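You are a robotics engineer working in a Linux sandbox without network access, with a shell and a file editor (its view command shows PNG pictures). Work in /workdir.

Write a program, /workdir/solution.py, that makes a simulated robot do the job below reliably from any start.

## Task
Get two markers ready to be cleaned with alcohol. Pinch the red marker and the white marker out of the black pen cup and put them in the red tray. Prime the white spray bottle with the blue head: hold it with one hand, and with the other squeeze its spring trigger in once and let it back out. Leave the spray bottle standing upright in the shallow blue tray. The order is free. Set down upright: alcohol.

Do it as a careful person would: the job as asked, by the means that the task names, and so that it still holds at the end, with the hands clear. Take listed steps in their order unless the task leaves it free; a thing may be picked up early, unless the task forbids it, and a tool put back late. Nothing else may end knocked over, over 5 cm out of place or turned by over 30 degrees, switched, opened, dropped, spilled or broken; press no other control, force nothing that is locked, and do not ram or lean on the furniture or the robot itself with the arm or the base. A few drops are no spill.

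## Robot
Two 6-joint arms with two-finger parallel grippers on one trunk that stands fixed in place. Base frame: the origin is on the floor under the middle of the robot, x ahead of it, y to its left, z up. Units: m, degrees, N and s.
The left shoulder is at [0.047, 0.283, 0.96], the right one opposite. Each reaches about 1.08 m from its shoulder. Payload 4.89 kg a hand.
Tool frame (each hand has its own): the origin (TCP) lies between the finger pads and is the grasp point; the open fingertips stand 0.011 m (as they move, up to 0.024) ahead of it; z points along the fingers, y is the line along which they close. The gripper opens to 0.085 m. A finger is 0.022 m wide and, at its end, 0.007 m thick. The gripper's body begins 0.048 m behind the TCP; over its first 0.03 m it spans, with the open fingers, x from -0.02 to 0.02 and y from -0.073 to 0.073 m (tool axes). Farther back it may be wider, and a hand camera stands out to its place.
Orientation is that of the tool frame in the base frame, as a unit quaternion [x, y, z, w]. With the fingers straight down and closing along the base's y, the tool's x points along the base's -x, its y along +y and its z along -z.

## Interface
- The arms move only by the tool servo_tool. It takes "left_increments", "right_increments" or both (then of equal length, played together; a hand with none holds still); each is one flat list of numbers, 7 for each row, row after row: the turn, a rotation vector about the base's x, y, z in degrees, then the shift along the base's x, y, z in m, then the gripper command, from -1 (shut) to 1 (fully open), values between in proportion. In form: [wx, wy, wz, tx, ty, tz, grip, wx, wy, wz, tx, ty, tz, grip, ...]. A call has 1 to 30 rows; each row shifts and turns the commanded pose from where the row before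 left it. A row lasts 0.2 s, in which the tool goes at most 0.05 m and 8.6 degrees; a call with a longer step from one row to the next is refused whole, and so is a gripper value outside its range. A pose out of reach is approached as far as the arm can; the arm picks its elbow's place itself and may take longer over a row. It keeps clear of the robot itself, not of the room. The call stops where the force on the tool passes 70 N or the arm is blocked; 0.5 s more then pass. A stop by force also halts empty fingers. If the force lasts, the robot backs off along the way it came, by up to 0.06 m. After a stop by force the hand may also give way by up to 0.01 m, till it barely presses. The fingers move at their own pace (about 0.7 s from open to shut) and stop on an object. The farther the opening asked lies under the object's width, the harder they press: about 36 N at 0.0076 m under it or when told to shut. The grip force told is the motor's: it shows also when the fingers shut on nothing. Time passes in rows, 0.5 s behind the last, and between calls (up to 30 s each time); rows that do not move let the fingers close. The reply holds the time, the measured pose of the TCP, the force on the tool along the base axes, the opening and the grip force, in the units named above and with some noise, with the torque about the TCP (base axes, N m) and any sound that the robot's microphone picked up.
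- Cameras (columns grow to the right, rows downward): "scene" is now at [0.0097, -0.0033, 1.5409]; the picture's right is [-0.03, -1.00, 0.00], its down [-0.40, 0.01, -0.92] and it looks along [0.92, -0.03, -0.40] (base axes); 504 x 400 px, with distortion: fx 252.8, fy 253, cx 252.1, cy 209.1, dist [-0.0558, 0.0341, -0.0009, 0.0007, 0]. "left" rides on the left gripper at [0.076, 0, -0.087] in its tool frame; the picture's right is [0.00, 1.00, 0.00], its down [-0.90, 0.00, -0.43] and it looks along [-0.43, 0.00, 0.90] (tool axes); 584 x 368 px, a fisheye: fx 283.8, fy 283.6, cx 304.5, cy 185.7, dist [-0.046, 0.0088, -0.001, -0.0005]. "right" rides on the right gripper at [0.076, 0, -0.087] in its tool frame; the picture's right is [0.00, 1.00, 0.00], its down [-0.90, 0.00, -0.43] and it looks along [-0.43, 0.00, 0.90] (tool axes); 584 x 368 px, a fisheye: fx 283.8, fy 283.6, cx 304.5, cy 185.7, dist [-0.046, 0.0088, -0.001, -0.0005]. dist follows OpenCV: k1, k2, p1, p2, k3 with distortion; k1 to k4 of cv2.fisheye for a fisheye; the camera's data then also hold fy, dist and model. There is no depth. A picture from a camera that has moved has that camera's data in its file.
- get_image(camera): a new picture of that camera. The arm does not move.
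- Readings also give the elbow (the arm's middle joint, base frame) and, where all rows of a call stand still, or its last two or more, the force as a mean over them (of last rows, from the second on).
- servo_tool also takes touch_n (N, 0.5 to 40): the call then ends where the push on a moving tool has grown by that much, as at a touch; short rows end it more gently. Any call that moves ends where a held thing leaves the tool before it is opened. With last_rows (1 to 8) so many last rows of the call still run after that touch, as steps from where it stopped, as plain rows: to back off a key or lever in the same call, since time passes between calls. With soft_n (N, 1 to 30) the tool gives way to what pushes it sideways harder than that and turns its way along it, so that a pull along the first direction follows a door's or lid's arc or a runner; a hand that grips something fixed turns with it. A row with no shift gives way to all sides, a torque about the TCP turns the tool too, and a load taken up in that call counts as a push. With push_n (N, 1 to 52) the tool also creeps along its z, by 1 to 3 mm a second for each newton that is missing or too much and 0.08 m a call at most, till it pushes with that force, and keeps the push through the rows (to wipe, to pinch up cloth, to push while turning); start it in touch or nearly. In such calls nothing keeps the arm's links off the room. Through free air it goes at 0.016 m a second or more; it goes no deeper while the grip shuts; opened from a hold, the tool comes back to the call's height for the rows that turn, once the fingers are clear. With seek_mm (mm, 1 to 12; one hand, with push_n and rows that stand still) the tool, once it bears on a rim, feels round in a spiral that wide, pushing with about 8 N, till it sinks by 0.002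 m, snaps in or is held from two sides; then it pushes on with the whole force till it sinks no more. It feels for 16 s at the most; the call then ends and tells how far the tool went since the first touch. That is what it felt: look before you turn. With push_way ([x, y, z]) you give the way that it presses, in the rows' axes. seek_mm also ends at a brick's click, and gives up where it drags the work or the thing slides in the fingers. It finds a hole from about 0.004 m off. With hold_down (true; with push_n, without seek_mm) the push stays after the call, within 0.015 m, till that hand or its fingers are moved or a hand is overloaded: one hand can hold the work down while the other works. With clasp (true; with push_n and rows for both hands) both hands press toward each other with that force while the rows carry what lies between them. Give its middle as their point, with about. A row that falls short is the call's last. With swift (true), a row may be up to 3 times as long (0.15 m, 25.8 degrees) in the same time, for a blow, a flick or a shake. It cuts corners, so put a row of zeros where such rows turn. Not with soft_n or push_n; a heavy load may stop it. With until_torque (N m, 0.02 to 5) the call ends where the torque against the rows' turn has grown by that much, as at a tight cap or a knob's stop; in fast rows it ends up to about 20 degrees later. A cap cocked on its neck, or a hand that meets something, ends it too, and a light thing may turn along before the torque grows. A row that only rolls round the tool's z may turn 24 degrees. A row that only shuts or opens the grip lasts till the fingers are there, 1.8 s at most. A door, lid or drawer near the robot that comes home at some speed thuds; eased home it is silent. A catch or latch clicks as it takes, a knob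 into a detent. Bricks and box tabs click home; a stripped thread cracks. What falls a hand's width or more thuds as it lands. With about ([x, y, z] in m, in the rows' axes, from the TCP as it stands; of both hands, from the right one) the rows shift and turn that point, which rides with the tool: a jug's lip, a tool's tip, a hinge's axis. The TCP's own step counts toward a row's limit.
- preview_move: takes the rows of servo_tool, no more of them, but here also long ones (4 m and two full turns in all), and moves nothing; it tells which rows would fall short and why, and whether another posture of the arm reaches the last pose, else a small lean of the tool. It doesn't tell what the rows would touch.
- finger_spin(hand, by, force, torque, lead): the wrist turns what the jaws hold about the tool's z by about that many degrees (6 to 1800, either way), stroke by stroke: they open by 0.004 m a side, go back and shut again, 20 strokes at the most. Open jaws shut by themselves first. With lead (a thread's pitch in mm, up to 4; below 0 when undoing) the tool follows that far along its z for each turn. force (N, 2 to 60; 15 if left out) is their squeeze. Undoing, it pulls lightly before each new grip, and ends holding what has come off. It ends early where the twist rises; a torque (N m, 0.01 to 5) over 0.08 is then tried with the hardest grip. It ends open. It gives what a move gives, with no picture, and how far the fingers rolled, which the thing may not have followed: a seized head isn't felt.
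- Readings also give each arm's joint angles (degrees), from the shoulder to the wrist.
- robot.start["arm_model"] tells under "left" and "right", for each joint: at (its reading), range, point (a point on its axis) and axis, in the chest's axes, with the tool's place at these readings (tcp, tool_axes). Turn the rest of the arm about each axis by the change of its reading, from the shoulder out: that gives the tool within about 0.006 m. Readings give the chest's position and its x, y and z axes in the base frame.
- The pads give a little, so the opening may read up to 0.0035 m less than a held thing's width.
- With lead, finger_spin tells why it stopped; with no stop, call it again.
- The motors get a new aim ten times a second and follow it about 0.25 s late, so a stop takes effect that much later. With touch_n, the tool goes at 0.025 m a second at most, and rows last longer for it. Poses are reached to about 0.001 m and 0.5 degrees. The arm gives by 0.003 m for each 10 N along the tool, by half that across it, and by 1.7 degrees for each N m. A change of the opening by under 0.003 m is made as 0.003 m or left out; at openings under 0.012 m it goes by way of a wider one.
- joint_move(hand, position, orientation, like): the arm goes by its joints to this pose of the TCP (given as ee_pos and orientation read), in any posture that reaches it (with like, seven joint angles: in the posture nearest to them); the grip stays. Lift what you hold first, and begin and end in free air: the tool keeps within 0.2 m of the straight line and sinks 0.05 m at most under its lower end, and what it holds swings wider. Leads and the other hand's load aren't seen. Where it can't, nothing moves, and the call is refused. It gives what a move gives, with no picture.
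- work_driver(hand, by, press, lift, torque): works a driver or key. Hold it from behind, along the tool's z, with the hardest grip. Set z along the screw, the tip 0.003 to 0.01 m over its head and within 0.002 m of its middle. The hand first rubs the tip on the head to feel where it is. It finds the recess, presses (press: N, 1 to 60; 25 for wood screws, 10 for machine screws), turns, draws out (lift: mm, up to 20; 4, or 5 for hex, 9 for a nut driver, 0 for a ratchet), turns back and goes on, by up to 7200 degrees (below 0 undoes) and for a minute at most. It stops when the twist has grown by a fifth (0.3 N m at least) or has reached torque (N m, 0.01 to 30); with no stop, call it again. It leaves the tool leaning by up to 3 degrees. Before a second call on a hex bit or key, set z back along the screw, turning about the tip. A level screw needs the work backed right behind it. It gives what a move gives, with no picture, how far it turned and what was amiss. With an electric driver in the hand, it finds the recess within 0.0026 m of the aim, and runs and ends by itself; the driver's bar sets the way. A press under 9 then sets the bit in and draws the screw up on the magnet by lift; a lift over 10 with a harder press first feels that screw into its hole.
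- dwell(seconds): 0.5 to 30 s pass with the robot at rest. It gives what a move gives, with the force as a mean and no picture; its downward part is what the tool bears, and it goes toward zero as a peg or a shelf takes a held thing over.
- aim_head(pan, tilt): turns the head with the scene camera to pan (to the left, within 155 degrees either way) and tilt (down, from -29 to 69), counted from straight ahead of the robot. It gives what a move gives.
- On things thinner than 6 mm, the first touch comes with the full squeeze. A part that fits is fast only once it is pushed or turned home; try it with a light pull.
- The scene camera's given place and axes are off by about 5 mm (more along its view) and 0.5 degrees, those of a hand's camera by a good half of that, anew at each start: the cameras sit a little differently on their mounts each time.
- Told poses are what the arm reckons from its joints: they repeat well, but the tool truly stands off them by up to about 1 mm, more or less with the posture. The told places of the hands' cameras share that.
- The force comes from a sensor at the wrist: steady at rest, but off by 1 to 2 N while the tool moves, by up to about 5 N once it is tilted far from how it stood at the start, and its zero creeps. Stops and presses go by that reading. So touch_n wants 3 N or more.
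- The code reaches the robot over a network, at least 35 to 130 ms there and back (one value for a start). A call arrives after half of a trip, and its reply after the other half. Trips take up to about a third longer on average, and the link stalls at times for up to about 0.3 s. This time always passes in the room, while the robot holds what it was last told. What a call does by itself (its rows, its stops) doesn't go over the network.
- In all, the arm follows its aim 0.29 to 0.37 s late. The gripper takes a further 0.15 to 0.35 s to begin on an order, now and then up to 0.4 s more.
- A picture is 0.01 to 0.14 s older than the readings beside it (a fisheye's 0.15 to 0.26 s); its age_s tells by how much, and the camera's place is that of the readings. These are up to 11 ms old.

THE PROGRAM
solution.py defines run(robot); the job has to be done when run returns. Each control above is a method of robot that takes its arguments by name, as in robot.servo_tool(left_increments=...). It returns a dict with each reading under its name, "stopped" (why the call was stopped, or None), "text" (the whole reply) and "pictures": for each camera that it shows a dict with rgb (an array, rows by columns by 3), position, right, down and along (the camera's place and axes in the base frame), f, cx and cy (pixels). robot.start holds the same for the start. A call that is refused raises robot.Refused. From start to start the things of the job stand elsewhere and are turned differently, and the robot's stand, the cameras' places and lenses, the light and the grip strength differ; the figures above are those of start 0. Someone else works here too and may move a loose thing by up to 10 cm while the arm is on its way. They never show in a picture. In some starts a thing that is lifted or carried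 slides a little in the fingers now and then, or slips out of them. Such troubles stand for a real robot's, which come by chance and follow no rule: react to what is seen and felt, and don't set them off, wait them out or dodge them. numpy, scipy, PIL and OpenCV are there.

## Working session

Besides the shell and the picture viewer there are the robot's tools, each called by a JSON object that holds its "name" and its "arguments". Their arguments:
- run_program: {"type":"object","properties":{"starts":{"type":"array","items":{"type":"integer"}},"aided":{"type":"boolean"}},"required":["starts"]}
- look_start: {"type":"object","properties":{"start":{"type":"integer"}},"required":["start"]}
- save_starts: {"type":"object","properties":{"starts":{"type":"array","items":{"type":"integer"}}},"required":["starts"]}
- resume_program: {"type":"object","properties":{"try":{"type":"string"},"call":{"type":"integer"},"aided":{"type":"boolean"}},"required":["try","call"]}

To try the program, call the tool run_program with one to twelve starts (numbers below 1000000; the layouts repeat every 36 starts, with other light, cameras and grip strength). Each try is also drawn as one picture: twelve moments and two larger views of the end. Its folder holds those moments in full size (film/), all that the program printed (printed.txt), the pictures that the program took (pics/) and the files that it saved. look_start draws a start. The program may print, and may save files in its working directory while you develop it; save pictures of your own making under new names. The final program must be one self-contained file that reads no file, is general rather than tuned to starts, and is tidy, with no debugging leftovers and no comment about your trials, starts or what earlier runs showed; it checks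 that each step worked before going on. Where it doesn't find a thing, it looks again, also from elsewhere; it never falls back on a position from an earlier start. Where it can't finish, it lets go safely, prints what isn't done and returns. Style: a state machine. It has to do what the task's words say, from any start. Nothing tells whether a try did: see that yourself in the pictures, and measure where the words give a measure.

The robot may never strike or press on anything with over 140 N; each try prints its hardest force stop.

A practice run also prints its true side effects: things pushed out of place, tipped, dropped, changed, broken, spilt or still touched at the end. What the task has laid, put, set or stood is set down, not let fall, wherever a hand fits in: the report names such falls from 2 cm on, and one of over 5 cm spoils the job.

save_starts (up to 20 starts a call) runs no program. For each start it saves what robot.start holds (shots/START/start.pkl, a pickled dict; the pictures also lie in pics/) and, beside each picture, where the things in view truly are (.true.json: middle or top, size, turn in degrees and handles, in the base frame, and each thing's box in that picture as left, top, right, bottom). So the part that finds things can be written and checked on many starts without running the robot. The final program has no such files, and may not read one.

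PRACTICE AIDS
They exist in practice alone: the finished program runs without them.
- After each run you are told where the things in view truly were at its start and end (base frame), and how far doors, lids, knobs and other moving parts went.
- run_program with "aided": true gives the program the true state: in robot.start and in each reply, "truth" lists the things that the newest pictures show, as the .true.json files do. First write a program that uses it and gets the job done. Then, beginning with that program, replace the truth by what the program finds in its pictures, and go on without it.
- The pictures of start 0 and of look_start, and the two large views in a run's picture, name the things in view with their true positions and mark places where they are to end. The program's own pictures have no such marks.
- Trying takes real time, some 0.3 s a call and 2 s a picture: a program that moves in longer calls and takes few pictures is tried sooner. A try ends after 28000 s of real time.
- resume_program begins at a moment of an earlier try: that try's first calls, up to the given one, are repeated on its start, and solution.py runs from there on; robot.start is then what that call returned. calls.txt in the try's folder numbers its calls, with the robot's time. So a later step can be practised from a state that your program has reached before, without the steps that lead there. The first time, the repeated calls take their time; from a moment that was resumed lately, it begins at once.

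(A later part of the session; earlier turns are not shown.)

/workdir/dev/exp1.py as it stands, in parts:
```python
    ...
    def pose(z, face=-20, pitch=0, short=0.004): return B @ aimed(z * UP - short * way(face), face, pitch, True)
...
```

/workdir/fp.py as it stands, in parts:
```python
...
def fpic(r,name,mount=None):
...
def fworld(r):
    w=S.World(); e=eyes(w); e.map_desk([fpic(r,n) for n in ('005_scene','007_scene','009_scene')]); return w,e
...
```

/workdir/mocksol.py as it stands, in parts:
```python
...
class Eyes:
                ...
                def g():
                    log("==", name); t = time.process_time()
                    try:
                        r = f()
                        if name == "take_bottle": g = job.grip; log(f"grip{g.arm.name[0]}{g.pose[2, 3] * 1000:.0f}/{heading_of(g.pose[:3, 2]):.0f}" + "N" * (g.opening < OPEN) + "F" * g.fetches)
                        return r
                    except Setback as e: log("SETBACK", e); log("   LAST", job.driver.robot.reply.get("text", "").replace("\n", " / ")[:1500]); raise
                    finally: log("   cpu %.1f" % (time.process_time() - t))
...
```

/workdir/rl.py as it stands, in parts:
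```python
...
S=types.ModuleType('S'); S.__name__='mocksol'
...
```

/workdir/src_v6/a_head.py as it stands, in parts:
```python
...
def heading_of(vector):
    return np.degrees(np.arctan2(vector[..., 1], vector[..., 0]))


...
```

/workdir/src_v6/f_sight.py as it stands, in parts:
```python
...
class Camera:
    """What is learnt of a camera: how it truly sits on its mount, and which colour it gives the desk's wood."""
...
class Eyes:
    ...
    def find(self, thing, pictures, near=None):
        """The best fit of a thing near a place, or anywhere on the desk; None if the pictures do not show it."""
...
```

{"name": "run_program", "arguments": {"starts": [111,112,113,114,115,116,117,118,119,120,121,122]}}

```text
start 111: the program ran to its end; ended at 436 s after 150 calls; force stops 0; side effects: none; picture: runs/035_start111/film.png
truly, at the start (base frame, m): alcohol sprayer middle [0.88, -0.111, 1.156], turned 176.0 degrees; drip tray top [0.812, -0.486, 1.054], turned 149.0 degrees; marker pen middle [0.824, 0.13, 1.129], turned 0.0 degrees; red tray middle [0.62, 0.381, 1.067], turned -136.0 degrees; marker pen middle [0.803, 0.142, 1.129], turned 0.0 degrees
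truly, at the end (base frame, m): alcohol sprayer middle [0.844, -0.47, 1.16], turned -144.0 degrees; alcohol sprayer trigger middle [0.868, -0.452, 1.221], turned to -0.0 degrees (shut 0.0, open 20.0); drip tray top [0.812, -0.486, 1.054], turned 149.0 degrees; marker pen middle [0.633, 0.368, 1.061], turned 136.0 degrees; red tray middle [0.62, 0.381, 1.067], turned -136.0 degrees; marker pen middle [0.601, 0.4, 1.061], turned -46.0 degrees
truly, parts that move: alcohol sprayer trigger turns from 0 (shut) to 20 (open) degrees: -0 at the start, -0 to 20 on the way, -0 at the end
Both markers lie in the red tray, and the primed spray bottle stands in the blue tray.

start 112: the program ran to its end; ended at 550 s after 179 calls; force stops 0; side effects: none; picture: runs/035_start112/film.png
truly, at the start (base frame, m): alcohol sprayer middle [0.97, 0.206, 1.156], turned -82.0 degrees; drip tray top [0.995, -0.253, 1.054], turned 67.0 degrees; marker pen middle [0.874, 0.18, 1.129], turned 0.0 degrees; red tray middle [0.796, 0.39, 1.067], turned -170.0 degrees; marker pen middle [0.853, 0.192, 1.129], turned 0.0 degrees
truly, at the end (base frame, m): alcohol sprayer middle [0.981, -0.259, 1.16], turned -23.0 degrees; alcohol sprayer trigger middle [0.954, -0.247, 1.221], turned to -0.0 degrees (shut 0.0, open 20.0); drip tray top [0.995, -0.253, 1.054], turned 67.0 degrees; marker pen middle [0.797, 0.374, 1.061], turned -81.0 degrees; red tray middle [0.796, 0.39, 1.067], turned -170.0 degrees; marker pen middle [0.793, 0.407, 1.061], turned -82.0 degrees
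truly, parts that move: alcohol sprayer trigger turns from 0 (shut) to 20 (open) degrees: -0 at the start, -0 to 20 on the way, -0 at the end
Both markers lie in the red tray, and the primed spray bottle stands in the blue tray.

start 113: the program ran to its end; ended at 675 s after 210 calls; force stops 0; side effects: none; picture: runs/035_start113/film.png
truly, at the start (base frame, m): alcohol sprayer middle [0.989, 0.047, 1.156], turned 1.0 degrees; alcohol sprayer trigger middle [0.959, 0.046, 1.217], turned to -0.0 degrees (shut 0.0, open 20.0); drip tray top [0.781, -0.42, 1.054], turned -19.0 degrees; marker pen middle [0.774, 0.18, 1.129], turned 0.0 degrees; red tray middle [0.736, 0.387, 1.067], turned 154.0 degrees; marker pen middle [0.753, 0.192, 1.129], turned 0.0 degrees
truly, at the end (base frame, m): alcohol sprayer middle [0.768, -0.424, 1.16], turned 64.0 degrees; alcohol sprayer trigger middle [0.754, -0.451, 1.221], turned to -0.0 degrees (shut 0.0, open 20.0); drip tray top [0.781, -0.42, 1.054], turned -20.0 degrees; marker pen middle [0.743, 0.406, 1.061], turned 66.0 degrees; red tray middle [0.736, 0.387, 1.067], turned 154.0 degrees; marker pen middle [0.727, 0.371, 1.061], turned -118.0 degrees
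truly, parts that move: alcohol sprayer trigger turns from 0 (shut) to 20 (open) degrees: -0 at the start, -0 to 20 on the way, -0 at the end
Both markers lie in the red tray, and the primed spray bottle stands in the blue tray.

start 114: the program ran to its end; ended at 542 s after 178 calls; force stops 0; side effects: none; picture: runs/035_start114/film.png
truly, at the start (base frame, m): alcohol sprayer middle [0.79, -0.043, 1.156], turned -65.0 degrees; alcohol sprayer trigger middle [0.778, -0.015, 1.217], turned to -0.0 degrees (shut 0.0, open 20.0); drip tray top [0.692, -0.22, 1.054], turned -17.0 degrees; marker pen middle [0.774, 0.18, 1.129], turned 0.0 degrees; red tray middle [0.572, 0.371, 1.067], turned 8.0 degrees; marker pen middle [0.753, 0.192, 1.129], turned 0.0 degrees; pen cup middle [0.76, 0.18, 1.097], turned 0.0 degrees
truly, at the end (base frame, m): alcohol sprayer middle [0.699, -0.193, 1.16], turned -122.0 degrees; alcohol sprayer trigger middle [0.715, -0.167, 1.221], turned to -0.0 degrees (shut 0.0, open 20.0); drip tray top [0.692, -0.22, 1.054], turned -17.0 degrees; marker pen middle [0.573, 0.345, 1.061], turned 96.0 degrees; red tray middle [0.572, 0.371, 1.067], turned 8.0 degrees; marker pen middle [0.569, 0.385, 1.061], turned 96.0 degrees
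truly, parts that move: alcohol sprayer trigger turns from 0 (shut) to 20 (open) degrees: -0 at the start, -0 to 20 on the way, -0 at the end
Both markers lie in the red tray, and the primed spray bottle stands in the blue tray.

start 115: the program ran to its end; ended at 674 s after 217 calls; force stops 0; side effects: none; picture: runs/035_start115/film.png
truly, at the start (base frame, m): alcohol sprayer middle [0.89, -0.069, 1.156], turned 74.0 degrees; alcohol sprayer trigger middle [0.882, -0.098, 1.217], turned to -0.0 degrees (shut 0.0, open 20.0); drip tray top [0.95, -0.278, 1.054], turned 125.0 degrees; marker pen middle [0.774, 0.13, 1.129], turned 0.0 degrees; red tray middle [0.687, 0.404, 1.067], turned -30.0 degrees; marker pen middle [0.753, 0.142, 1.129], turned 0.0 degrees; pen cup middle [0.76, 0.13, 1.097], turned 0.0 degrees
truly, at the end (base frame, m): alcohol sprayer middle [0.953, -0.292, 1.16], turned 35.0 degrees; alcohol sprayer trigger middle [0.928, -0.309, 1.221], turned to -0.0 degrees (shut 0.0, open 20.0); drip tray top [0.95, -0.278, 1.054], turned 125.0 degrees; marker pen middle [0.697, 0.422, 1.061], turned -123.0 degrees; red tray middle [0.687, 0.404, 1.067], turned -30.0 degrees; marker pen middle [0.679, 0.389, 1.061], turned -122.0 degrees
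truly, parts that move: alcohol sprayer trigger turns from 0 (shut) to 20 (open) degrees: -0 at the start, -0 to 20 on the way, -0 at the end
Both markers lie in the red tray, and the primed spray bottle stands in the blue tray.

start 116: the program ran to its end; ended at 443 s after 154 calls; force stops 0; side effects: none; picture: runs/035_start116/film.png
truly, at the start (base frame, m): alcohol sprayer middle [0.809, -0.085, 1.156], turned 62.0 degrees; alcohol sprayer trigger middle [0.795, -0.112, 1.217], turned to -0.0 degrees (shut 0.0, open 20.0); drip tray top [0.701, -0.292, 1.054], turned -80.0 degrees; marker pen middle [0.874, 0.13, 1.129], turned 0.0 degrees; red tray middle [0.735, 0.447, 1.067], turned 66.0 degrees; marker pen middle [0.853, 0.142, 1.129], turned 0.0 degrees; wet resin figure middle [0.691, -0.233, 1.08], turned 100.0 degrees; drip tray middle [0.701, -0.292, 1.062], turned -80.0 degrees; wet resin figure middle [0.708, -0.331, 1.08], turned 100.0 degrees
truly, at the end (base frame, m): alcohol sprayer middle [0.67, -0.282, 1.16], turned -5.0 degrees; alcohol sprayer trigger middle [0.64, -0.279, 1.221], turned to -0.0 degrees (shut 0.0, open 20.0); drip tray top [0.701, -0.292, 1.054], turned -80.0 degrees; marker pen middle [0.711, 0.456, 1.061], turned -25.0 degrees; red tray middle [0.735, 0.447, 1.067], turned 66.0 degrees; marker pen middle [0.749, 0.442, 1.061], turned -25.0 degrees
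truly, parts that move: alcohol sprayer trigger turns from 0 (shut) to 20 (open) degrees: -0 at the start, -0 to 20 on the way, -0 at the end
Both markers lie in the red tray, and the primed spray bottle stands in the blue tray.

start 117: the program ran to its end; ended at 455 s after 151 calls; force stops 0; side effects: none; picture: runs/035_start117/film.png
truly, at the start (base frame, m): alcohol sprayer middle [0.618, 0.014, 1.156], turned -162.0 degrees; alcohol sprayer trigger middle [0.646, 0.023, 1.217], turned to -0.0 degrees (shut 0.0, open 20.0); drip tray top [0.752, -0.476, 1.054], turned -17.0 degrees; marker pen middle [0.774, 0.13, 1.129], turned 0.0 degrees; red tray middle [0.844, 0.491, 1.067], turned 43.0 degrees; marker pen middle [0.753, 0.142, 1.129], turned 0.0 degrees; pen cup middle [0.76, 0.13, 1.097], turned 0.0 degrees
truly, at the end (base frame, m): alcohol sprayer middle [0.761, -0.449, 1.16], turned -160.0 degrees; alcohol sprayer trigger middle [0.789, -0.439, 1.221], turned to -0.0 degrees (shut 0.0, open 20.0); drip tray top [0.752, -0.476, 1.054], turned -17.0 degrees; marker pen middle [0.827, 0.507, 1.061], turned -49.0 degrees; red tray middle [0.844, 0.491, 1.067], turned 43.0 degrees; marker pen middle [0.858, 0.474, 1.061], turned -49.0 degrees
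truly, parts that move: alcohol sprayer trigger turns from 0 (shut) to 20 (open) degrees: -0 at the start, -0 to 20 on the way, -0 at the end
Both markers lie in the red tray, and the primed spray bottle stands in the blue tray.

start 118: the program ran to its end; ended at 632 s after 207 calls; force stops 0; side effects: none; picture: runs/035_start118/film.png
truly, at the start (base frame, m): alcohol sprayer middle [1.003, -0.151, 1.156], turned 175.0 degrees; alcohol sprayer trigger middle [1.033, -0.153, 1.217], turned to -0.0 degrees (shut 0.0, open 20.0); drip tray top [0.822, -0.161, 1.054], turned -95.0 degrees; marker pen middle [0.824, 0.13, 1.129], turned 0.0 degrees; red tray middle [0.603, 0.321, 1.067], turned -60.0 degrees; marker pen middle [0.803, 0.142, 1.129], turned 0.0 degrees
truly, at the end (base frame, m): alcohol sprayer middle [0.833, -0.153, 1.16], turned 167.0 degrees; alcohol sprayer trigger middle [0.862, -0.16, 1.221], turned to -0.0 degrees (shut 0.0, open 20.0); drip tray top [0.822, -0.161, 1.054], turned -95.0 degrees; marker pen middle [0.579, 0.308, 1.061], turned -149.0 degrees; red tray middle [0.603, 0.321, 1.067], turned -60.0 degrees; marker pen middle [0.618, 0.329, 1.061], turned 29.0 degrees
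truly, parts that move: alcohol sprayer trigger turns from 0 (shut) to 20 (open) degrees: -0 at the start, -0 to 20 on the way, -0 at the end
LAY_MARKER: the red marker slipped out of the left hand
Both markers lie in the red tray, and the primed spray bottle stands in the blue tray.

start 119: the program ran to its end; ended at 833 s after 266 calls; force stops 0; side effects: drip tray was pushed out of place; picture: runs/035_start119/film.png
truly, at the start (base frame, m): alcohol sprayer middle [0.909, 0.225, 1.156], turned -102.0 degrees; alcohol sprayer trigger middle [0.915, 0.254, 1.217], turned to -0.0 degrees (shut 0.0, open 20.0); drip tray top [0.725, -0.295, 1.054], turned -160.0 degrees; marker pen middle [0.824, 0.18, 1.129], turned 0.0 degrees; red tray middle [0.709, 0.376, 1.067], turned -128.0 degrees; marker pen middle [0.803, 0.192, 1.129], turned 0.0 degrees; pen cup middle [0.81, 0.18, 1.097], turned 0.0 degrees; wet resin figure middle [0.687, -0.309, 1.08], turned 20.0 degrees
truly, at the end (base frame, m): alcohol sprayer middle [0.783, -0.402, 1.16], turned 110.0 degrees; alcohol sprayer trigger middle [0.793, -0.43, 1.221], turned to -0.0 degrees (shut 0.0, open 20.0); drip tray top [0.772, -0.394, 1.054], turned -153.0 degrees; marker pen middle [0.692, 0.389, 1.061], turned 145.0 degrees; red tray middle [0.709, 0.376, 1.067], turned -128.0 degrees; marker pen middle [0.726, 0.36, 1.061], turned -39.0 degrees
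truly, parts that move: alcohol sprayer trigger turns from 0 (shut) to 20 (open) degrees: -0 at the start, -0 to 20 on the way, -0 at the end
STAND_BOTTLE: the blue tray is not where it was
STAND_BOTTLE: the spray bottle slipped out of the right hand
Both markers lie in the red tray, and the primed spray bottle stands in the blue tray.

start 120: the program ran to its end; ended at 620 s after 208 calls; force stops 0; side effects: none; picture: runs/035_start120/film.png
truly, at the start (base frame, m): alcohol sprayer middle [0.421, -0.461, 1.156], turned -88.0 degrees; alcohol sprayer trigger middle [0.42, -0.431, 1.217], turned to -0.0 degrees (shut 0.0, open 20.0); drip tray top [0.55, -0.824, 1.054], turned -92.0 degrees; marker pen middle [0.675, -0.42, 1.129], turned -45.0 degrees; red tray middle [0.95, -0.233, 1.067], turned -13.0 degrees; marker pen middle [0.668, -0.396, 1.129], turned -45.0 degrees
truly, at the end (base frame, m): alcohol sprayer middle [0.539, -0.812, 1.16], turned -17.0 degrees; alcohol sprayer trigger middle [0.51, -0.803, 1.221], turned to -0.0 degrees (shut 0.0, open 20.0); drip tray top [0.55, -0.824, 1.054], turned -92.0 degrees; marker pen middle [0.953, -0.217, 1.061], turned -20.0 degrees; red tray middle [0.951, -0.229, 1.067], turned -14.0 degrees; marker pen middle [0.943, -0.254, 1.061], turned 75.0 degrees
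truly, parts that move: alcohol sprayer trigger turns from 0 (shut) to 20 (open) degrees: -0 at the start, -0 to 20 on the way, -0 at the end
PRIME_BOTTLE: the left arm did not arrive: it fell short
Both markers lie in the red tray, and the primed spray bottle stands in the blue tray.

start 121: the program ran to its end; ended at 611 s after 184 calls; force stops 0; side effects: none; picture: runs/035_start121/film.png
truly, at the start (base frame, m): alcohol sprayer middle [0.944, 0.038, 1.156], turned -5.0 degrees; alcohol sprayer trigger middle [0.914, 0.041, 1.217], turned to -0.0 degrees (shut 0.0, open 20.0); drip tray top [0.672, -0.152, 1.054], turned -108.0 degrees; marker pen middle [0.874, 0.13, 1.129], turned 0.0 degrees; red tray middle [0.956, 0.338, 1.067], turned -153.0 degrees; marker pen middle [0.853, 0.142, 1.129], turned 0.0 degrees; wet resin figure middle [0.659, -0.19, 1.08], turned 72.0 degrees; drip tray middle [0.672, -0.152, 1.062], turned -108.0 degrees; wet resin figure middle [0.691, -0.095, 1.08], turned 72.0 degrees
truly, at the end (base frame, m): alcohol sprayer middle [0.665, -0.138, 1.16], turned -27.0 degrees; alcohol sprayer trigger middle [0.638, -0.125, 1.221], turned to -0.0 degrees (shut 0.0, open 20.0); drip tray top [0.672, -0.152, 1.054], turned -108.0 degrees; marker pen middle [0.944, 0.356, 1.061], turned -63.0 degrees; red tray middle [0.956, 0.338, 1.067], turned -153.0 degrees; marker pen middle [0.965, 0.318, 1.061], turned -64.0 degrees
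truly, parts that move: alcohol sprayer trigger turns from 0 (shut) to 20 (open) degrees: -0 at the start, -0 to 20 on the way, -0 at the end
Both markers lie in the red tray, and the primed spray bottle stands in the blue tray.

start 122: the program ran to its end; ended at 565 s after 197 calls; force stops 0; side effects: none; picture: runs/035_start122/film.png
truly, at the start (base frame, m): alcohol sprayer middle [0.636, 0.068, 1.156], turned 47.0 degrees; alcohol sprayer trigger middle [0.615, 0.046, 1.217], turned to -0.0 degrees (shut 0.0, open 20.0); drip tray top [0.884, -0.239, 1.054], turned -123.0 degrees; marker pen middle [0.774, 0.18, 1.129], turned 0.0 degrees; red tray middle [0.783, 0.432, 1.067], turned 96.0 degrees; marker pen middle [0.753, 0.192, 1.129], turned 0.0 degrees
truly, at the end (base frame, m): alcohol sprayer middle [0.884, -0.227, 1.16], turned -26.0 degrees; alcohol sprayer trigger middle [0.857, -0.214, 1.221], turned to -0.0 degrees (shut 0.0, open 20.0); drip tray top [0.884, -0.239, 1.054], turned -123.0 degrees; marker pen middle [0.704, 0.42, 1.061], turned 5.0 degrees; red tray middle [0.725, 0.422, 1.067], turned 96.0 degrees; marker pen middle [0.746, 0.425, 1.061], turned -175.0 degrees
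truly, parts that move: alcohol sprayer trigger turns from 0 (shut) to 20 (open) degrees: -0 at the start, -0 to 20 on the way, -0 at the end
LAY_MARKER: the red tray is not where it was
Both markers lie in the red tray, and the primed spray bottle stands in the blue tray.
```

View /workdir/runs/035_start119/film.png

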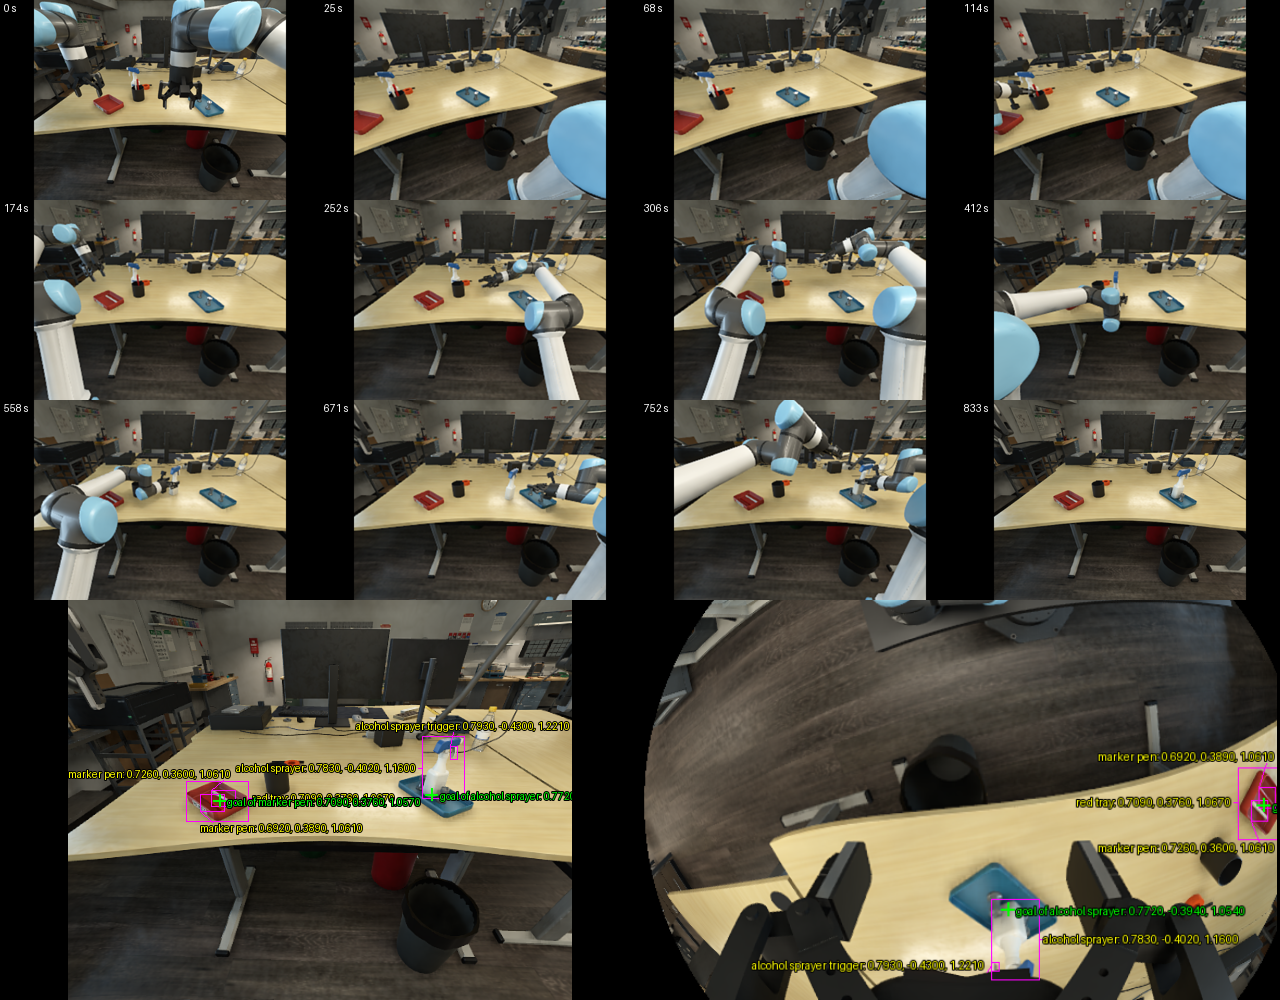

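```bash
cd /workdir; ls runs/035_start119/pics | grep png | sed 's/.png//' | tr '\n' ' ' | cut -c330-; cat > t.py <<'E'
from fp import *
r='035_start119'; w,e=fworld(r); c={k:S.Camera() for k in ('scene','left','right')}
for f in sorted(glob.glob(f'runs/{r}/pics/*scene.png'))[2:]:
    n=f.split('/')[-1][:-4]; p=fpic(r,n,c['scene']); w.blue_tray.pose=None; g=e.find(w.blue_tray,[p])
    print(n,None if g is None else (g.pose[:2,3],round(float(S.heading_of(g.pose[:3,0]))),round(float(g.score),2)))
E
python3 t.py
```

```text
2_left 137_right 138_left 153_scene 155_left 160_left 166_left 171_left 182_right 183_left 194_right 195_left 201_right 205_right 206_left 210_scene 212_right 213_left 224_scene 226_left 230_left 233_left 237_right 239_right 242_right 247_right 259_scene 262_right 265_right 269_right 274_right 281_left 282_right 286_left 290_left 291_right 301_scene 303_right 307_right 310_right Traceback (most recent call last):
  File "/workdir/t.py", line 2, in <module>
    r='035_start119'; w,e=fworld(r); c={k:S.Camera() for k in ('scene','left','right')}
                          ~~~~~~^^^
  File "/workdir/fp.py", line 15, in fworld
    w=S.World(); e=eyes(w); e.map_desk([fpic(r,n) for n in ('005_scene','007_scene','009_scene')]); return w,e
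                                        ~~~~^^^^^
  File "/workdir/fp.py", line 7, in fpic
    d=json.load(open(f+'.json')); d['rgb']=np.asarray(Image.open(f+'.png').convert('RGB'))
                ~~~~^^^^^^^^^^^
FileNotFoundError: [Errno 2] No such file or directory: '/workdir/runs/035_start119/pics/005_scene.json'
```

```bash
cd /workdir; cat fp.py; ls runs/035_start119; cat runs/035_start119/printed.txt; cat t.py; ls runs/035_start119/pics | grep scene | grep png
```

```text
"""replay from the pics of a final-build run (no arm clouds but the fingers)"""
from rl import *
import json
from PIL import Image
def fpic(r,name,mount=None):
    f=f'/workdir/runs/{r}/pics/{name}'
    d=json.load(open(f+'.json')); d['rgb']=np.asarray(Image.open(f+'.png').convert('RGB'))
    cl=S.Cloud(np.array([[0,0,-5.]]),np.array([0.01]))
    if d['model']=='fisheye':
        view=S.frame(*(np.array(d[k]) for k in ('position','right','along')))
        c=S.frame(S.CAMERA_AT,np.array([0,1.,0]),np.array([-np.sin(np.radians(25.5)),0,np.cos(np.radians(25.5))]))
        tool=view@np.linalg.inv(c); h=S.hand_balls(S.OPEN); cl=S.Cloud(S.placed(tool,h[:,:3]),h[:,3])
    return S.Picture(d,mount or S.Camera(),[cl])
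def fworld(r):
    w=S.World(); e=eyes(w); e.map_desk([fpic(r,n) for n in ('005_scene','007_scene','009_scene')]); return w,e
CAM=S.frame(S.CAMERA_AT,np.array([0,1.,0]),np.array([-np.sin(np.radians(25.5)),0,np.cos(np.radians(25.5))]))
def calib(p):
    tool=p.told@np.linalg.inv(CAM); m=p.camera
    if m.offset_score<S.CALIBRATED:
        view=p.view; fit=S.refine(S.PADS,tool,[p],S.ON_MOUNT,None,view,rounds=16)
        if fit.score>max(m.offset_score,S.SURE):
            m.offset=np.linalg.inv(p.told)@tool@np.linalg.inv(fit.pose)@view; m.offset_score=fit.score
    return p
calls.txt
film
film.png
pics
printed.txt
solution.py
STAND_BOTTLE: the blue tray is not where it was
STAND_BOTTLE: the spray bottle slipped out of the right hand
Both markers lie in the red tray, and the primed spray bottle stands in the blue tray.
from fp import *
r='035_start119'; w,e=fworld(r); c={k:S.Camera() for k in ('scene','left','right')}
for f in sorted(glob.glob(f'runs/{r}/pics/*scene.png'))[2:]:
    n=f.split('/')[-1][:-4]; p=fpic(r,n,c['scene']); w.blue_tray.pose=None; g=e.find(w.blue_tray,[p])
    print(n,None if g is None else (g.pose[:2,3],round(float(S.heading_of(g.pose[:3,0]))),round(float(g.score),2)))
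000_scene.png
006_scene.png
008_scene.png
010_scene.png
076_scene.png
119_scene.png
153_scene.png
210_scene.png
224_scene.png
259_scene.png
301_scene.png
```

```bash
cd /workdir; wc -l src/*.py; cat src/g_job.py
```

```text
  278 src/a_head.py
  154 src/b_arm.py
  177 src/c_world.py
  343 src/d_plan.py
  139 src/e_drive.py
  383 src/f_sight.py
  436 src/g_job.py
 1910 total
# ---------------------------------------------------------------- the job

class State(Enum):
    SURVEY = auto()
    SEARCH = auto()
    MEASURE = auto()
    CHOOSE = auto()
    PINCH_MARKER = auto()
    LAY_MARKER = auto()
    TAKE_BOTTLE = auto()
    PRIME_BOTTLE = auto()
    STAND_BOTTLE = auto()
    PUT_ASIDE = auto()
    RECOVER = auto()
    FINISH = auto()
    DONE = auto()


MOST_SETBACKS, MOST_STEPS = 14, 220
SQUEEZE, SQUEEZED = 0.040, (0.044, 0.055)


class Job:
    """The state machine. Each state has a method of its name, which returns the next state."""

    def __init__(self, robot):
        self.world = World()
        self.driver = Driver(robot, self.world)
        self.eyes = Eyes(robot, self.world)
        self.front = robot.start["head pan, tilt"][0]
        self.grips = standing_grips(self.world)
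        self.grip = self.taken_from = None
        self.set_down, self.primed = set(), False
        self.missed = []
        self.mapped = False

    def run(self):
        state, setbacks, steps = State.SEARCH, 0, 0
        while state is not State.DONE:
            steps += 1
            if setbacks > MOST_SETBACKS or steps > MOST_STEPS:
                state = State.FINISH
            try:
                state = getattr(self, state.name.lower())()
            except Setback as setback:
                print(f"{state.name}: {setback}")
                state, setbacks = State.RECOVER, setbacks + 1
                self.world.unrest = min(0.3 * setbacks, 2.0)

    @property
    def wanted(self):
        """The things of the job, but for those that two whole searches have not found."""
        return [thing for thing in self.world.fixtures + self.world.markers if self.missed.count(thing) < 2]

    @property
    def missing(self):
        return [thing for thing in self.wanted if thing.pose is None]

    @property
    def waiting(self):
        """The markers that are still to be laid in the red tray."""
        return [marker for marker in self.world.markers if marker.measured and not self.delivered(marker)]

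    def choose(self):
        """Takes the next step of the job, from what is seen to be done."""
        world = self.world
        if self.missing:
            return State.SEARCH
        if not all(thing.measured for thing in self.wanted):
            return State.MEASURE
        if self.waiting and world.cup.measured and world.red_tray.measured:
            return State.PINCH_MARKER
        if world.bottle.measured and world.blue_tray.measured:
            if not (self.primed and self.delivered(world.bottle)):
                return State.TAKE_BOTTLE
        return State.FINISH

    def delivered(self, thing):
        """Whether the thing was set down by hand and is seen to rest in its tray, the bottle upright."""
        bottle = thing is self.world.bottle
        if thing not in self.set_down or not thing.measured or bottle and not thing.upright:
            return False
        tray = self.world.blue_tray if bottle else self.world.red_tray
        return np.all(tray.surrounds(placed(thing.pose, thing.shape.load[:, :3])))

    # Looking

    @property
    def holder(self):
        return next((arm for arm in self.world.arms if arm.held), None)

    def park_others(self, arm=None):
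        for other in self.world.arms:
            if other is not arm and not other.held:
                self.driver.park(other)

    def glance(self, turn=0.0):
        self.driver.aim_head(self.front + turn)
        return self.eyes.shoot("scene")

    def inspect(self, target, distance, elevation, subjects=(), count=3):
        """Pictures of a place, taken by a hand camera from different sides."""
        arms, pictures = self.world.arms, []
        for _ in range(count):
            sights = [unit(target - picture.position) for picture in pictures]
            arm, joints = plan_view(self.world, arms, target, distance, elevation, subjects, sights)
            arms = [arm]
            self.park_others(arm)
            self.driver.set_width(arm, OPEN)
            self.driver.travel(arm, joints)
            pictures.append(self.eyes.shoot(arm.name))
        return pictures

    def confirm(self, thing, pictures):
        """Makes sure that a thing, and the vessel in which it rests, are still where they were measured."""
        for subject in {thing: None, self.world.vessel_of(thing): None}:
            if subject.measured and self.eyes.has_moved(subject, pictures, 0.012):
                self.world.mistrust(subject)
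                raise Setback(f"the {subject.name} is not where it was")

    def survey(self):
        """Checks from the head that nothing has been moved, and places anew what has."""
        self.park_others()
        pictures = [self.glance()]
        for thing in self.world.things([self.holder and self.holder.held]):
            if thing in self.world.fixtures:
                if thing.doubt < ROUGH and self.eyes.has_moved(thing, pictures, 0.025):
                    self.world.mistrust(thing)
                if thing.doubt == ROUGH:
                    self.eyes.locate(thing, pictures)
        return State.PUT_ASIDE if self.holder else State.CHOOSE

    def search(self):
        """Looks for what is missing: from the head, then with a hand camera from high over the desk."""
        world = self.world
        self.park_others()
        for turns in ((25, 0, -25), (-65, -45), (45, 65)):
            if missing := [thing for thing in self.missing if thing in world.fixtures]:
                pictures = [self.glance(turn) for turn in turns]
                if not self.mapped:
                    self.eyes.map_desk(pictures)
                    self.mapped = True
                for thing in missing:
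                    self.eyes.locate(thing, pictures)
        for marker in world.markers:
            if marker in self.missing and not marker.misses and world.cup.pose is not None:
                marker.pose, marker.doubt = shifted(world.cup.pose, MARKER_HALF * UP), ROUGH
        turn, reach = combinations([0, 28, -28], [0.7, 0.95])
        places = reach[:, None] * way(self.front + turn) + DESK * UP
        if last_seen := [thing.misses[0] for thing in self.missing if thing.misses]:
            places = places[np.argsort(cdist(places, last_seen).min(axis=1))]
        for place in places:
            if self.missing:
                pictures = self.inspect(place, 0.45, 65, count=1)
                for thing in self.missing:
                    self.eyes.locate(thing, pictures)
        if missing := self.missing:
            self.missed += missing
            for thing in missing:
                thing.misses = []
            raise Setback("nowhere to be seen: " + ", ".join(f"the {thing.name}" for thing in missing))
        return State.CHOOSE

    def measure(self):
        """Measures the first thing whose pose is in doubt, and the markers beside it."""
        world = self.world
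        thing = next(thing for thing in self.wanted if not thing.measured)
        place, tall = world.floor(thing.middle), thing.middle[2] > DESK + 0.04
        markers = [marker for marker in world.things()
                   if marker in world.markers and np.linalg.norm(world.floor(marker.place) - place) < 0.06]
        pictures = self.inspect(place + 0.11 * tall * UP, 0.27, 35 if tall else 60, [thing, *markers])
        self.confirm(thing, pictures)
        for subject in [thing, *markers]:
            if not subject.measured:
                self.eyes.measure(subject, pictures)
        if thing.measured and np.linalg.norm(world.floor(thing.middle) - place) > 0.06:
            thing.doubt = SLIGHT
        elif not thing.measured:
            thing.misses.append(world.floor(thing.place))
            thing.pose = None
            raise Setback(f"the {thing.name} is not where it should be")
        return State.CHOOSE

    # Carrying

    def first_route(self, poses):
        """The number of the first of these tool poses to which the held thing can be carried, and the legs to it."""
        arm = self.holder
        upright = arm.held is self.world.bottle and arm.held.pose[2, 2] > 0.9
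        for number, pose in enumerate(poses):
            for level in (True,) if upright else (True, False):
                if legs := self.world.route(arm, arm.inverse(pose, arm.flipped), level):
                    return number, legs
        raise Setback(f"there is no way to carry the {arm.held.name}")

    def carry_in_view(self, legs=None, earlier=()):
        """Carries the held thing along the legs, if any, and returns a picture of it from the other hand."""
        arm, viewer = self.holder, self.world.other(self.holder)
        legs = legs or [np.array([arm.joints] * 2)]
        target = placed(arm.forward(legs[-1][-1]), arm.load[:, :3]).mean(axis=0)
        elevation = 25 if arm.held is self.world.bottle else 45
        sights = [unit(target - picture.position) for picture in earlier]
        try:
            _, joints = plan_view(self.world, [viewer], target, 0.3, elevation, [arm.held], sights, legs)
        except Setback:
            joints = REST[viewer.flipped]
        self.driver.set_width(viewer, OPEN)
        self.driver.travel(viewer, joints)
        self.driver.follow(arm, legs)
        return self.eyes.shoot(viewer.name)

    def has_slid(self, side_view):
        """Whether the held thing has slid in the fingers. A second side view makes sure, and tells how it sits."""
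        arm = self.holder
        own_view = self.eyes.shoot(arm.name)
        if self.eyes.find_slid(arm, own_view, [side_view]) is None:
            return False
        pose = self.eyes.find_slid(arm, own_view, [side_view, self.carry_in_view(earlier=[side_view])])
        if pose is None:
            return False
        arm.held.pose, arm.hold = pose, np.linalg.inv(arm.pose) @ pose
        if arm.held is self.world.bottle:
            self.grip = self.grip.slid()
        return True

    def let_down(self, pose, tray=None):
        """Lowers the held thing till it is borne, at about this pose of the tool, lets go and draws the hand clear."""
        driver, arm = self.driver, self.holder
        thing = arm.held
        early = driver.feel(arm, shifted(pose, 0.012 * UP), TOUCH)
        if early and tray:
            self.world.mistrust(tray)
            raise Setback(f"the {thing.name} touched something above the floor of the {tray.name}")
        if not early and not driver.feel(arm, shifted(pose, -0.015 * UP), TOUCH, step=0.002):
            raise Setback(f"the {thing.name} did not touch down")
        driver.straight(arm, shifted(arm.pose, 0.0007 * UP))
        self.set_down.add(thing)
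        if thing is self.world.bottle:
            self.leave_bottle(arm)
        else:
            driver.release(arm, PINCH_RELEASE)
            driver.straight(arm, shifted(arm.pose, LAY_HOVER * UP))

    def leave_bottle(self, arm):
        """Opens the hand and draws it back. If the bottle has slid, the fingers first sink from under its head."""
        driver = self.driver
        excess = arm.pose[2, 3] - self.world.floor(arm.held.place)[2] - max(self.grip.first_pose[2, 3], BELOW_TRIGGER)
        if excess > 0.004 and arm.width < 2 * NECK_RADIUS + 0.006:
            driver.release(arm, NARROW)
            driver.feel(arm, shifted(arm.pose, -excess * UP), TOUCH)
        driver.release(arm, self.grip.opening)
        driver.straight(arm, backed(arm.pose, GRIP_RUN), 0.3)

    def put_aside(self):
        """Puts the held thing on bare desk, where it can be taken anew; or else the bottle back where it was."""
        world, arm = self.world, self.holder
        self.has_slid(self.carry_in_view())
        self.park_others()
        if bottle := arm.held is world.bottle:
            feet = [*itertools.islice(plan_regrip(world, self.grip, self.remaining_costs()), 8), self.taken_from]
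            poses, hover = [foot @ self.grip.pose for foot in feet], GRIP_LIFT
        else:
            poses, hover = [lay.pose for lay in itertools.islice(plan_lay_aside(world, arm), 4)], LAY_HOVER
        number, legs = self.first_route(shifted(pose, hover * UP) for pose in poses)
        self.driver.follow(arm, legs)
        self.let_down(poses[number])
        if bottle and number == len(poses) - 1:
            raise Setback("the bottle had to be put back")
        return State.SURVEY

    # The markers

    def pinch_marker(self):
        """Pinches the marker that is easiest to get at, and draws it up clear of the cup."""
        world, driver, waiting = self.world, self.driver, self.waiting
        plans = [(plan, marker) for marker in waiting if (plan := plan_pinch(world, marker))]
        if not plans:
            for marker in waiting:
                self.set_down.add(marker)
                marker.doubt = SLIGHT
            raise Setback("there is no way to pinch a marker")
        (_, arm, flipped, pose, lift), marker = min(plans, key=lambda pair: pair[0].cost)
        self.park_others(arm)
        driver.set_width(arm, PINCH_OPEN)
        driver.travel(arm, arm.inverse(backed(pose, PINCH_RUN), flipped))
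        self.confirm(marker, [self.eyes.shoot(arm.name)])
        hold = np.linalg.inv(pose) @ marker.pose
        self.take(arm, marker, pose, 2 * MARKER_RADIUS, hold)
        for other in waiting:
            other.doubt = SLIGHT * (other is not marker)
        driver.straight(arm, shifted(arm.pose, lift))
        return State.LAY_MARKER

    def take(self, arm, thing, pose, width, hold):
        self.set_down.discard(thing)
        if self.driver.feel(arm, pose):
            self.world.mistrust(thing)
            raise Setback(f"the hand bumped into something at the {thing.name}")
        self.driver.grasp(arm, thing, width, hold)

    def lay_marker(self):
        """Lays the held marker flat on the floor of the red tray."""
        world, arm = self.world, self.holder
        lay = plan_lay(world, arm, arm.flipped, arm.held, arm.hold, world.red_tray.pose)
        if not lay:
            raise Setback("there is no way to lay the marker in the tray")
        picture = self.carry_in_view(self.first_route([shifted(lay.pose, LAY_HOVER * UP)])[1])
        if self.has_slid(picture):
            return State.LAY_MARKER
        self.confirm(world.red_tray, [picture])
        self.let_down(lay.pose, world.red_tray)
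        return State.SURVEY

    # The bottle

    def remaining_costs(self):
        """For each grip, what the rest of the job costs once the bottle is held with it, without a new grip."""
        spots = tray_spots(self.world) if self.world.blue_tray.measured else None
        return {grip: grip.cost + (plan_stand(self.world, grip, spots)[0] if spots else 0)
                if self.primed or grip.frees_trigger else np.inf for grip in self.grips}

    def needs_regrip(self, grip):
        return not (self.world.bottle.upright and (self.primed or grip.frees_trigger))

    def best_grip(self):
        """The grip with which to take the bottle now, if there is one that the job can go on from."""
        world, remaining = self.world, self.remaining_costs()
        if world.bottle.upright:
            regrip = min(*remaining.values(), 100) + REGRIP_COST
            after = {grip: min(cost, regrip + grip.cost + 1.5 * (not grip.frees_trigger and not self.primed))
                     for grip, cost in remaining.items()}
        else:
            after = {grip: grip.cost + 4 * (grip.width < 2 * BODY_HALF[1])
                     for grip in self.grips + fetching_grips(world) if grip.fetches or not grip.flipped}
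        costs = {grip: 2 * grip_cost(world, grip, world.bottle.pose[None])[0] + cost + whim
                 for (grip, cost), whim in zip(after.items(), world.whim(len(after)))}
        for grip in sorted(costs, key=costs.get)[:8]:
            if np.isfinite(costs[grip]):
                if not self.needs_regrip(grip) or next(plan_regrip(world, grip, remaining), None) is not None:
                    return grip
        return None

    def take_bottle(self):
        """Grips the bottle and lifts it."""
        driver, bottle = self.driver, self.world.bottle
        grip = self.grip = self.best_grip()
        if not grip:
            self.world.mistrust(bottle)
            raise Setback("there is no way to grip the bottle")
        arm, pose = grip.arm, bottle.pose @ grip.pose
        self.park_others(arm)
        driver.set_width(arm, grip.opening)
        driver.travel(arm, arm.inverse(backed(pose, GRIP_RUN), grip.flipped))
        self.confirm(bottle, [self.eyes.shoot(arm.name)])
        self.taken_from = bottle.pose
        self.take(arm, bottle, pose, grip.width, np.linalg.inv(grip.pose))
        driver.straight(arm, shifted(arm.pose, GRIP_LIFT * UP))
        if self.needs_regrip(grip):
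            return State.PUT_ASIDE
        return State.STAND_BOTTLE if self.primed else State.PRIME_BOTTLE

    def prime_bottle(self):
        """Holds the bottle low over the desk, while the other hand squeezes the trigger once and lets it back out."""
        world, driver, bottle = self.world, self.driver, self.world.bottle
        holder, presser = self.holder, world.other(self.holder)
        driver.travel(presser, REST[True])
        driver.set_width(presser, OPEN)
        plans = list(itertools.islice(plan_priming(world, self.grip), 6))
        number, legs = self.first_route(foot @ self.grip.pose for foot, _ in plans)
        reach = plans[number][1]
        driver.follow(holder, legs)
        waiting = presser.inverse(bottle.pose @ backed(reach, TRIGGER_RUN), True)
        driver.travel(presser, waiting)
        if self.has_slid(self.eyes.shoot(presser.name)):
            return State.PRIME_BOTTLE if self.grip.frees_trigger else State.PUT_ASIDE
        driver.travel(presser, waiting)
        if driver.feel(presser, bottle.pose @ reach, TOUCH):
            raise Setback("the hand bumped into the bottle")
        try:
            driver.set_width(presser, SQUEEZE)
        finally:
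            width = presser.width
            self.primed = "click" in driver.heard or SQUEEZED[0] < width < SQUEEZED[1]
            driver.set_width(presser, OPEN)
        driver.straight(presser, backed(presser.pose, TRIGGER_RUN), 0.3)
        if not self.primed:
            raise Setback(f"the trigger did not go in: the fingers shut at {width:.3f} m")
        driver.park(presser)
        return State.STAND_BOTTLE

    def stand_bottle(self):
        """Stands the held bottle where the blue tray has the most room."""
        world = self.world
        cost, foot = plan_stand(world, self.grip, tray_spots(world))
        if foot is None or cost + self.grip.cost > min(self.remaining_costs().values()) + REGRIP_COST + 1:
            return State.PUT_ASIDE
        picture = self.carry_in_view(self.first_route([shifted(foot, TRAY_HOVER * UP) @ self.grip.pose])[1])
        if self.has_slid(picture):
            return State.STAND_BOTTLE
        self.confirm(world.blue_tray, [picture])
        self.let_down(foot @ self.grip.pose, world.blue_tray)
        return State.SURVEY

    # What goes wrong, and the end

    def recover(self):
        """Draws the hands clear. Fingers that have lost their load may have shut on a thin part of it."""
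        for arm in sorted(self.world.arms, key=lambda arm: bool(arm.held)):
            if not arm.held and arm.asked_width == 0 and arm.width > 0.002:
                self.driver.let_go(arm)
            self.driver.back_out(arm)
        return State.SURVEY

    def finish(self):
        """Lets go of what is still held, parks the arms, and tells what is done."""
        world = self.world
        for _ in range(2):
            if self.holder:
                with suppress(Setback):
                    self.put_aside()
        for arm in world.arms:
            with suppress(Setback):
                if arm.held:
                    self.driver.let_go(arm)
                    self.driver.back_out(arm)
                self.driver.park(arm)
        undone = [f"the {marker.name} is not in the red tray" for marker in world.markers if not self.delivered(marker)]
        undone += ["the spray bottle is not primed"] * (not self.primed)
        undone += ["the spray bottle does not stand in the blue tray"] * (not self.delivered(world.bottle))
        print("Not done: " + "; ".join(undone) + "." if undone else
              "Both markers lie in the red tray, and the primed spray bottle stands in the blue tray.")
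        return State.DONE


def run(robot):
    Job(robot).run()
```

```bash
cd /workdir; sed -i "s/for n in ('005_scene','007_scene','009_scene')/for n in [f.split('\/')[-1][:-4] for f in sorted(glob.glob(f'\/workdir\/runs\/{r}\/pics\/*scene.png'))[1:4]]/" fp.py; timeout 300 python3 t.py 2>&1 | tail -12; sed -n 205,315p runs/035_start119/calls.txt | cut -c1-170
```

```text
008_scene (array([ 0.725, -0.294]), 18, 0.55)
010_scene (array([ 0.729, -0.291]), 19, 0.52)
076_scene (array([ 0.726, -0.293]), 18, 0.54)
119_scene (array([ 0.726, -0.293]), 18, 0.54)
153_scene (array([ 0.726, -0.294]), 18, 0.52)
210_scene (array([ 0.772, -0.393]), 26, 0.47)
224_scene (array([ 0.773, -0.395]), 24, 0.48)
259_scene (array([ 0.773, -0.395]), 24, 0.47)
301_scene (array([ 0.772, -0.394]), 24, 0.48)
205 638.5 s servo_tool
206 638.6 s get_image
207 643.5 s servo_tool
208 646.2 s servo_tool
209 648.4 s servo_tool
210 657.1 s servo_tool
211 659.6 s servo_tool
212 661.7 s dwell
213 666.3 s servo_tool
214 671.4 s servo_tool
215 675.4 s servo_tool
216 676.5 s aim_head
217 676.6 s get_image
218 681.0 s servo_tool
219 685.0 s servo_tool
220 685.1 s get_image
221 689.1 s servo_tool
222 691.3 s servo_tool
223 691.4 s get_image
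224 696.0 s servo_tool
225 697.9 s joint_move
226 702.2 s servo_tool
227 702.4 s get_image
228 713.5 s servo_tool
229 715.3 s joint_move
230 719.9 s servo_tool
231 720.0 s get_image
232 724.7 s servo_tool
233 727.4 s servo_tool
234 729.6 s servo_tool
235 738.1 s servo_tool
236 740.4 s servo_tool
237 743.7 s servo_tool
238 743.9 s get_image
239 744.0 s get_image
240 752.2 s servo_tool
241 754.4 s servo_tool
242 754.5 s get_image
243 767.9 s servo_tool
244 770.8 s servo_tool
245 772.8 s servo_tool
246 772.9 s get_image
247 773.0 s get_image
248 781.1 s servo_tool
249 783.4 s servo_tool
250 785.2 s servo_tool
251 787.7 s servo_tool
252 791.0 s servo_tool
253 797.4 s servo_tool
254 801.2 s servo_tool
255 802.3 s aim_head
256 802.4 s get_image
257 806.4 s servo_tool
258 806.5 s get_image
259 810.8 s servo_tool
260 812.7 s joint_move
261 817.2 s servo_tool
262 817.3 s get_image
263 822.7 s servo_tool
264 826.0 s servo_tool
265 826.2 s get_image
266 833.1 s servo_tool
```

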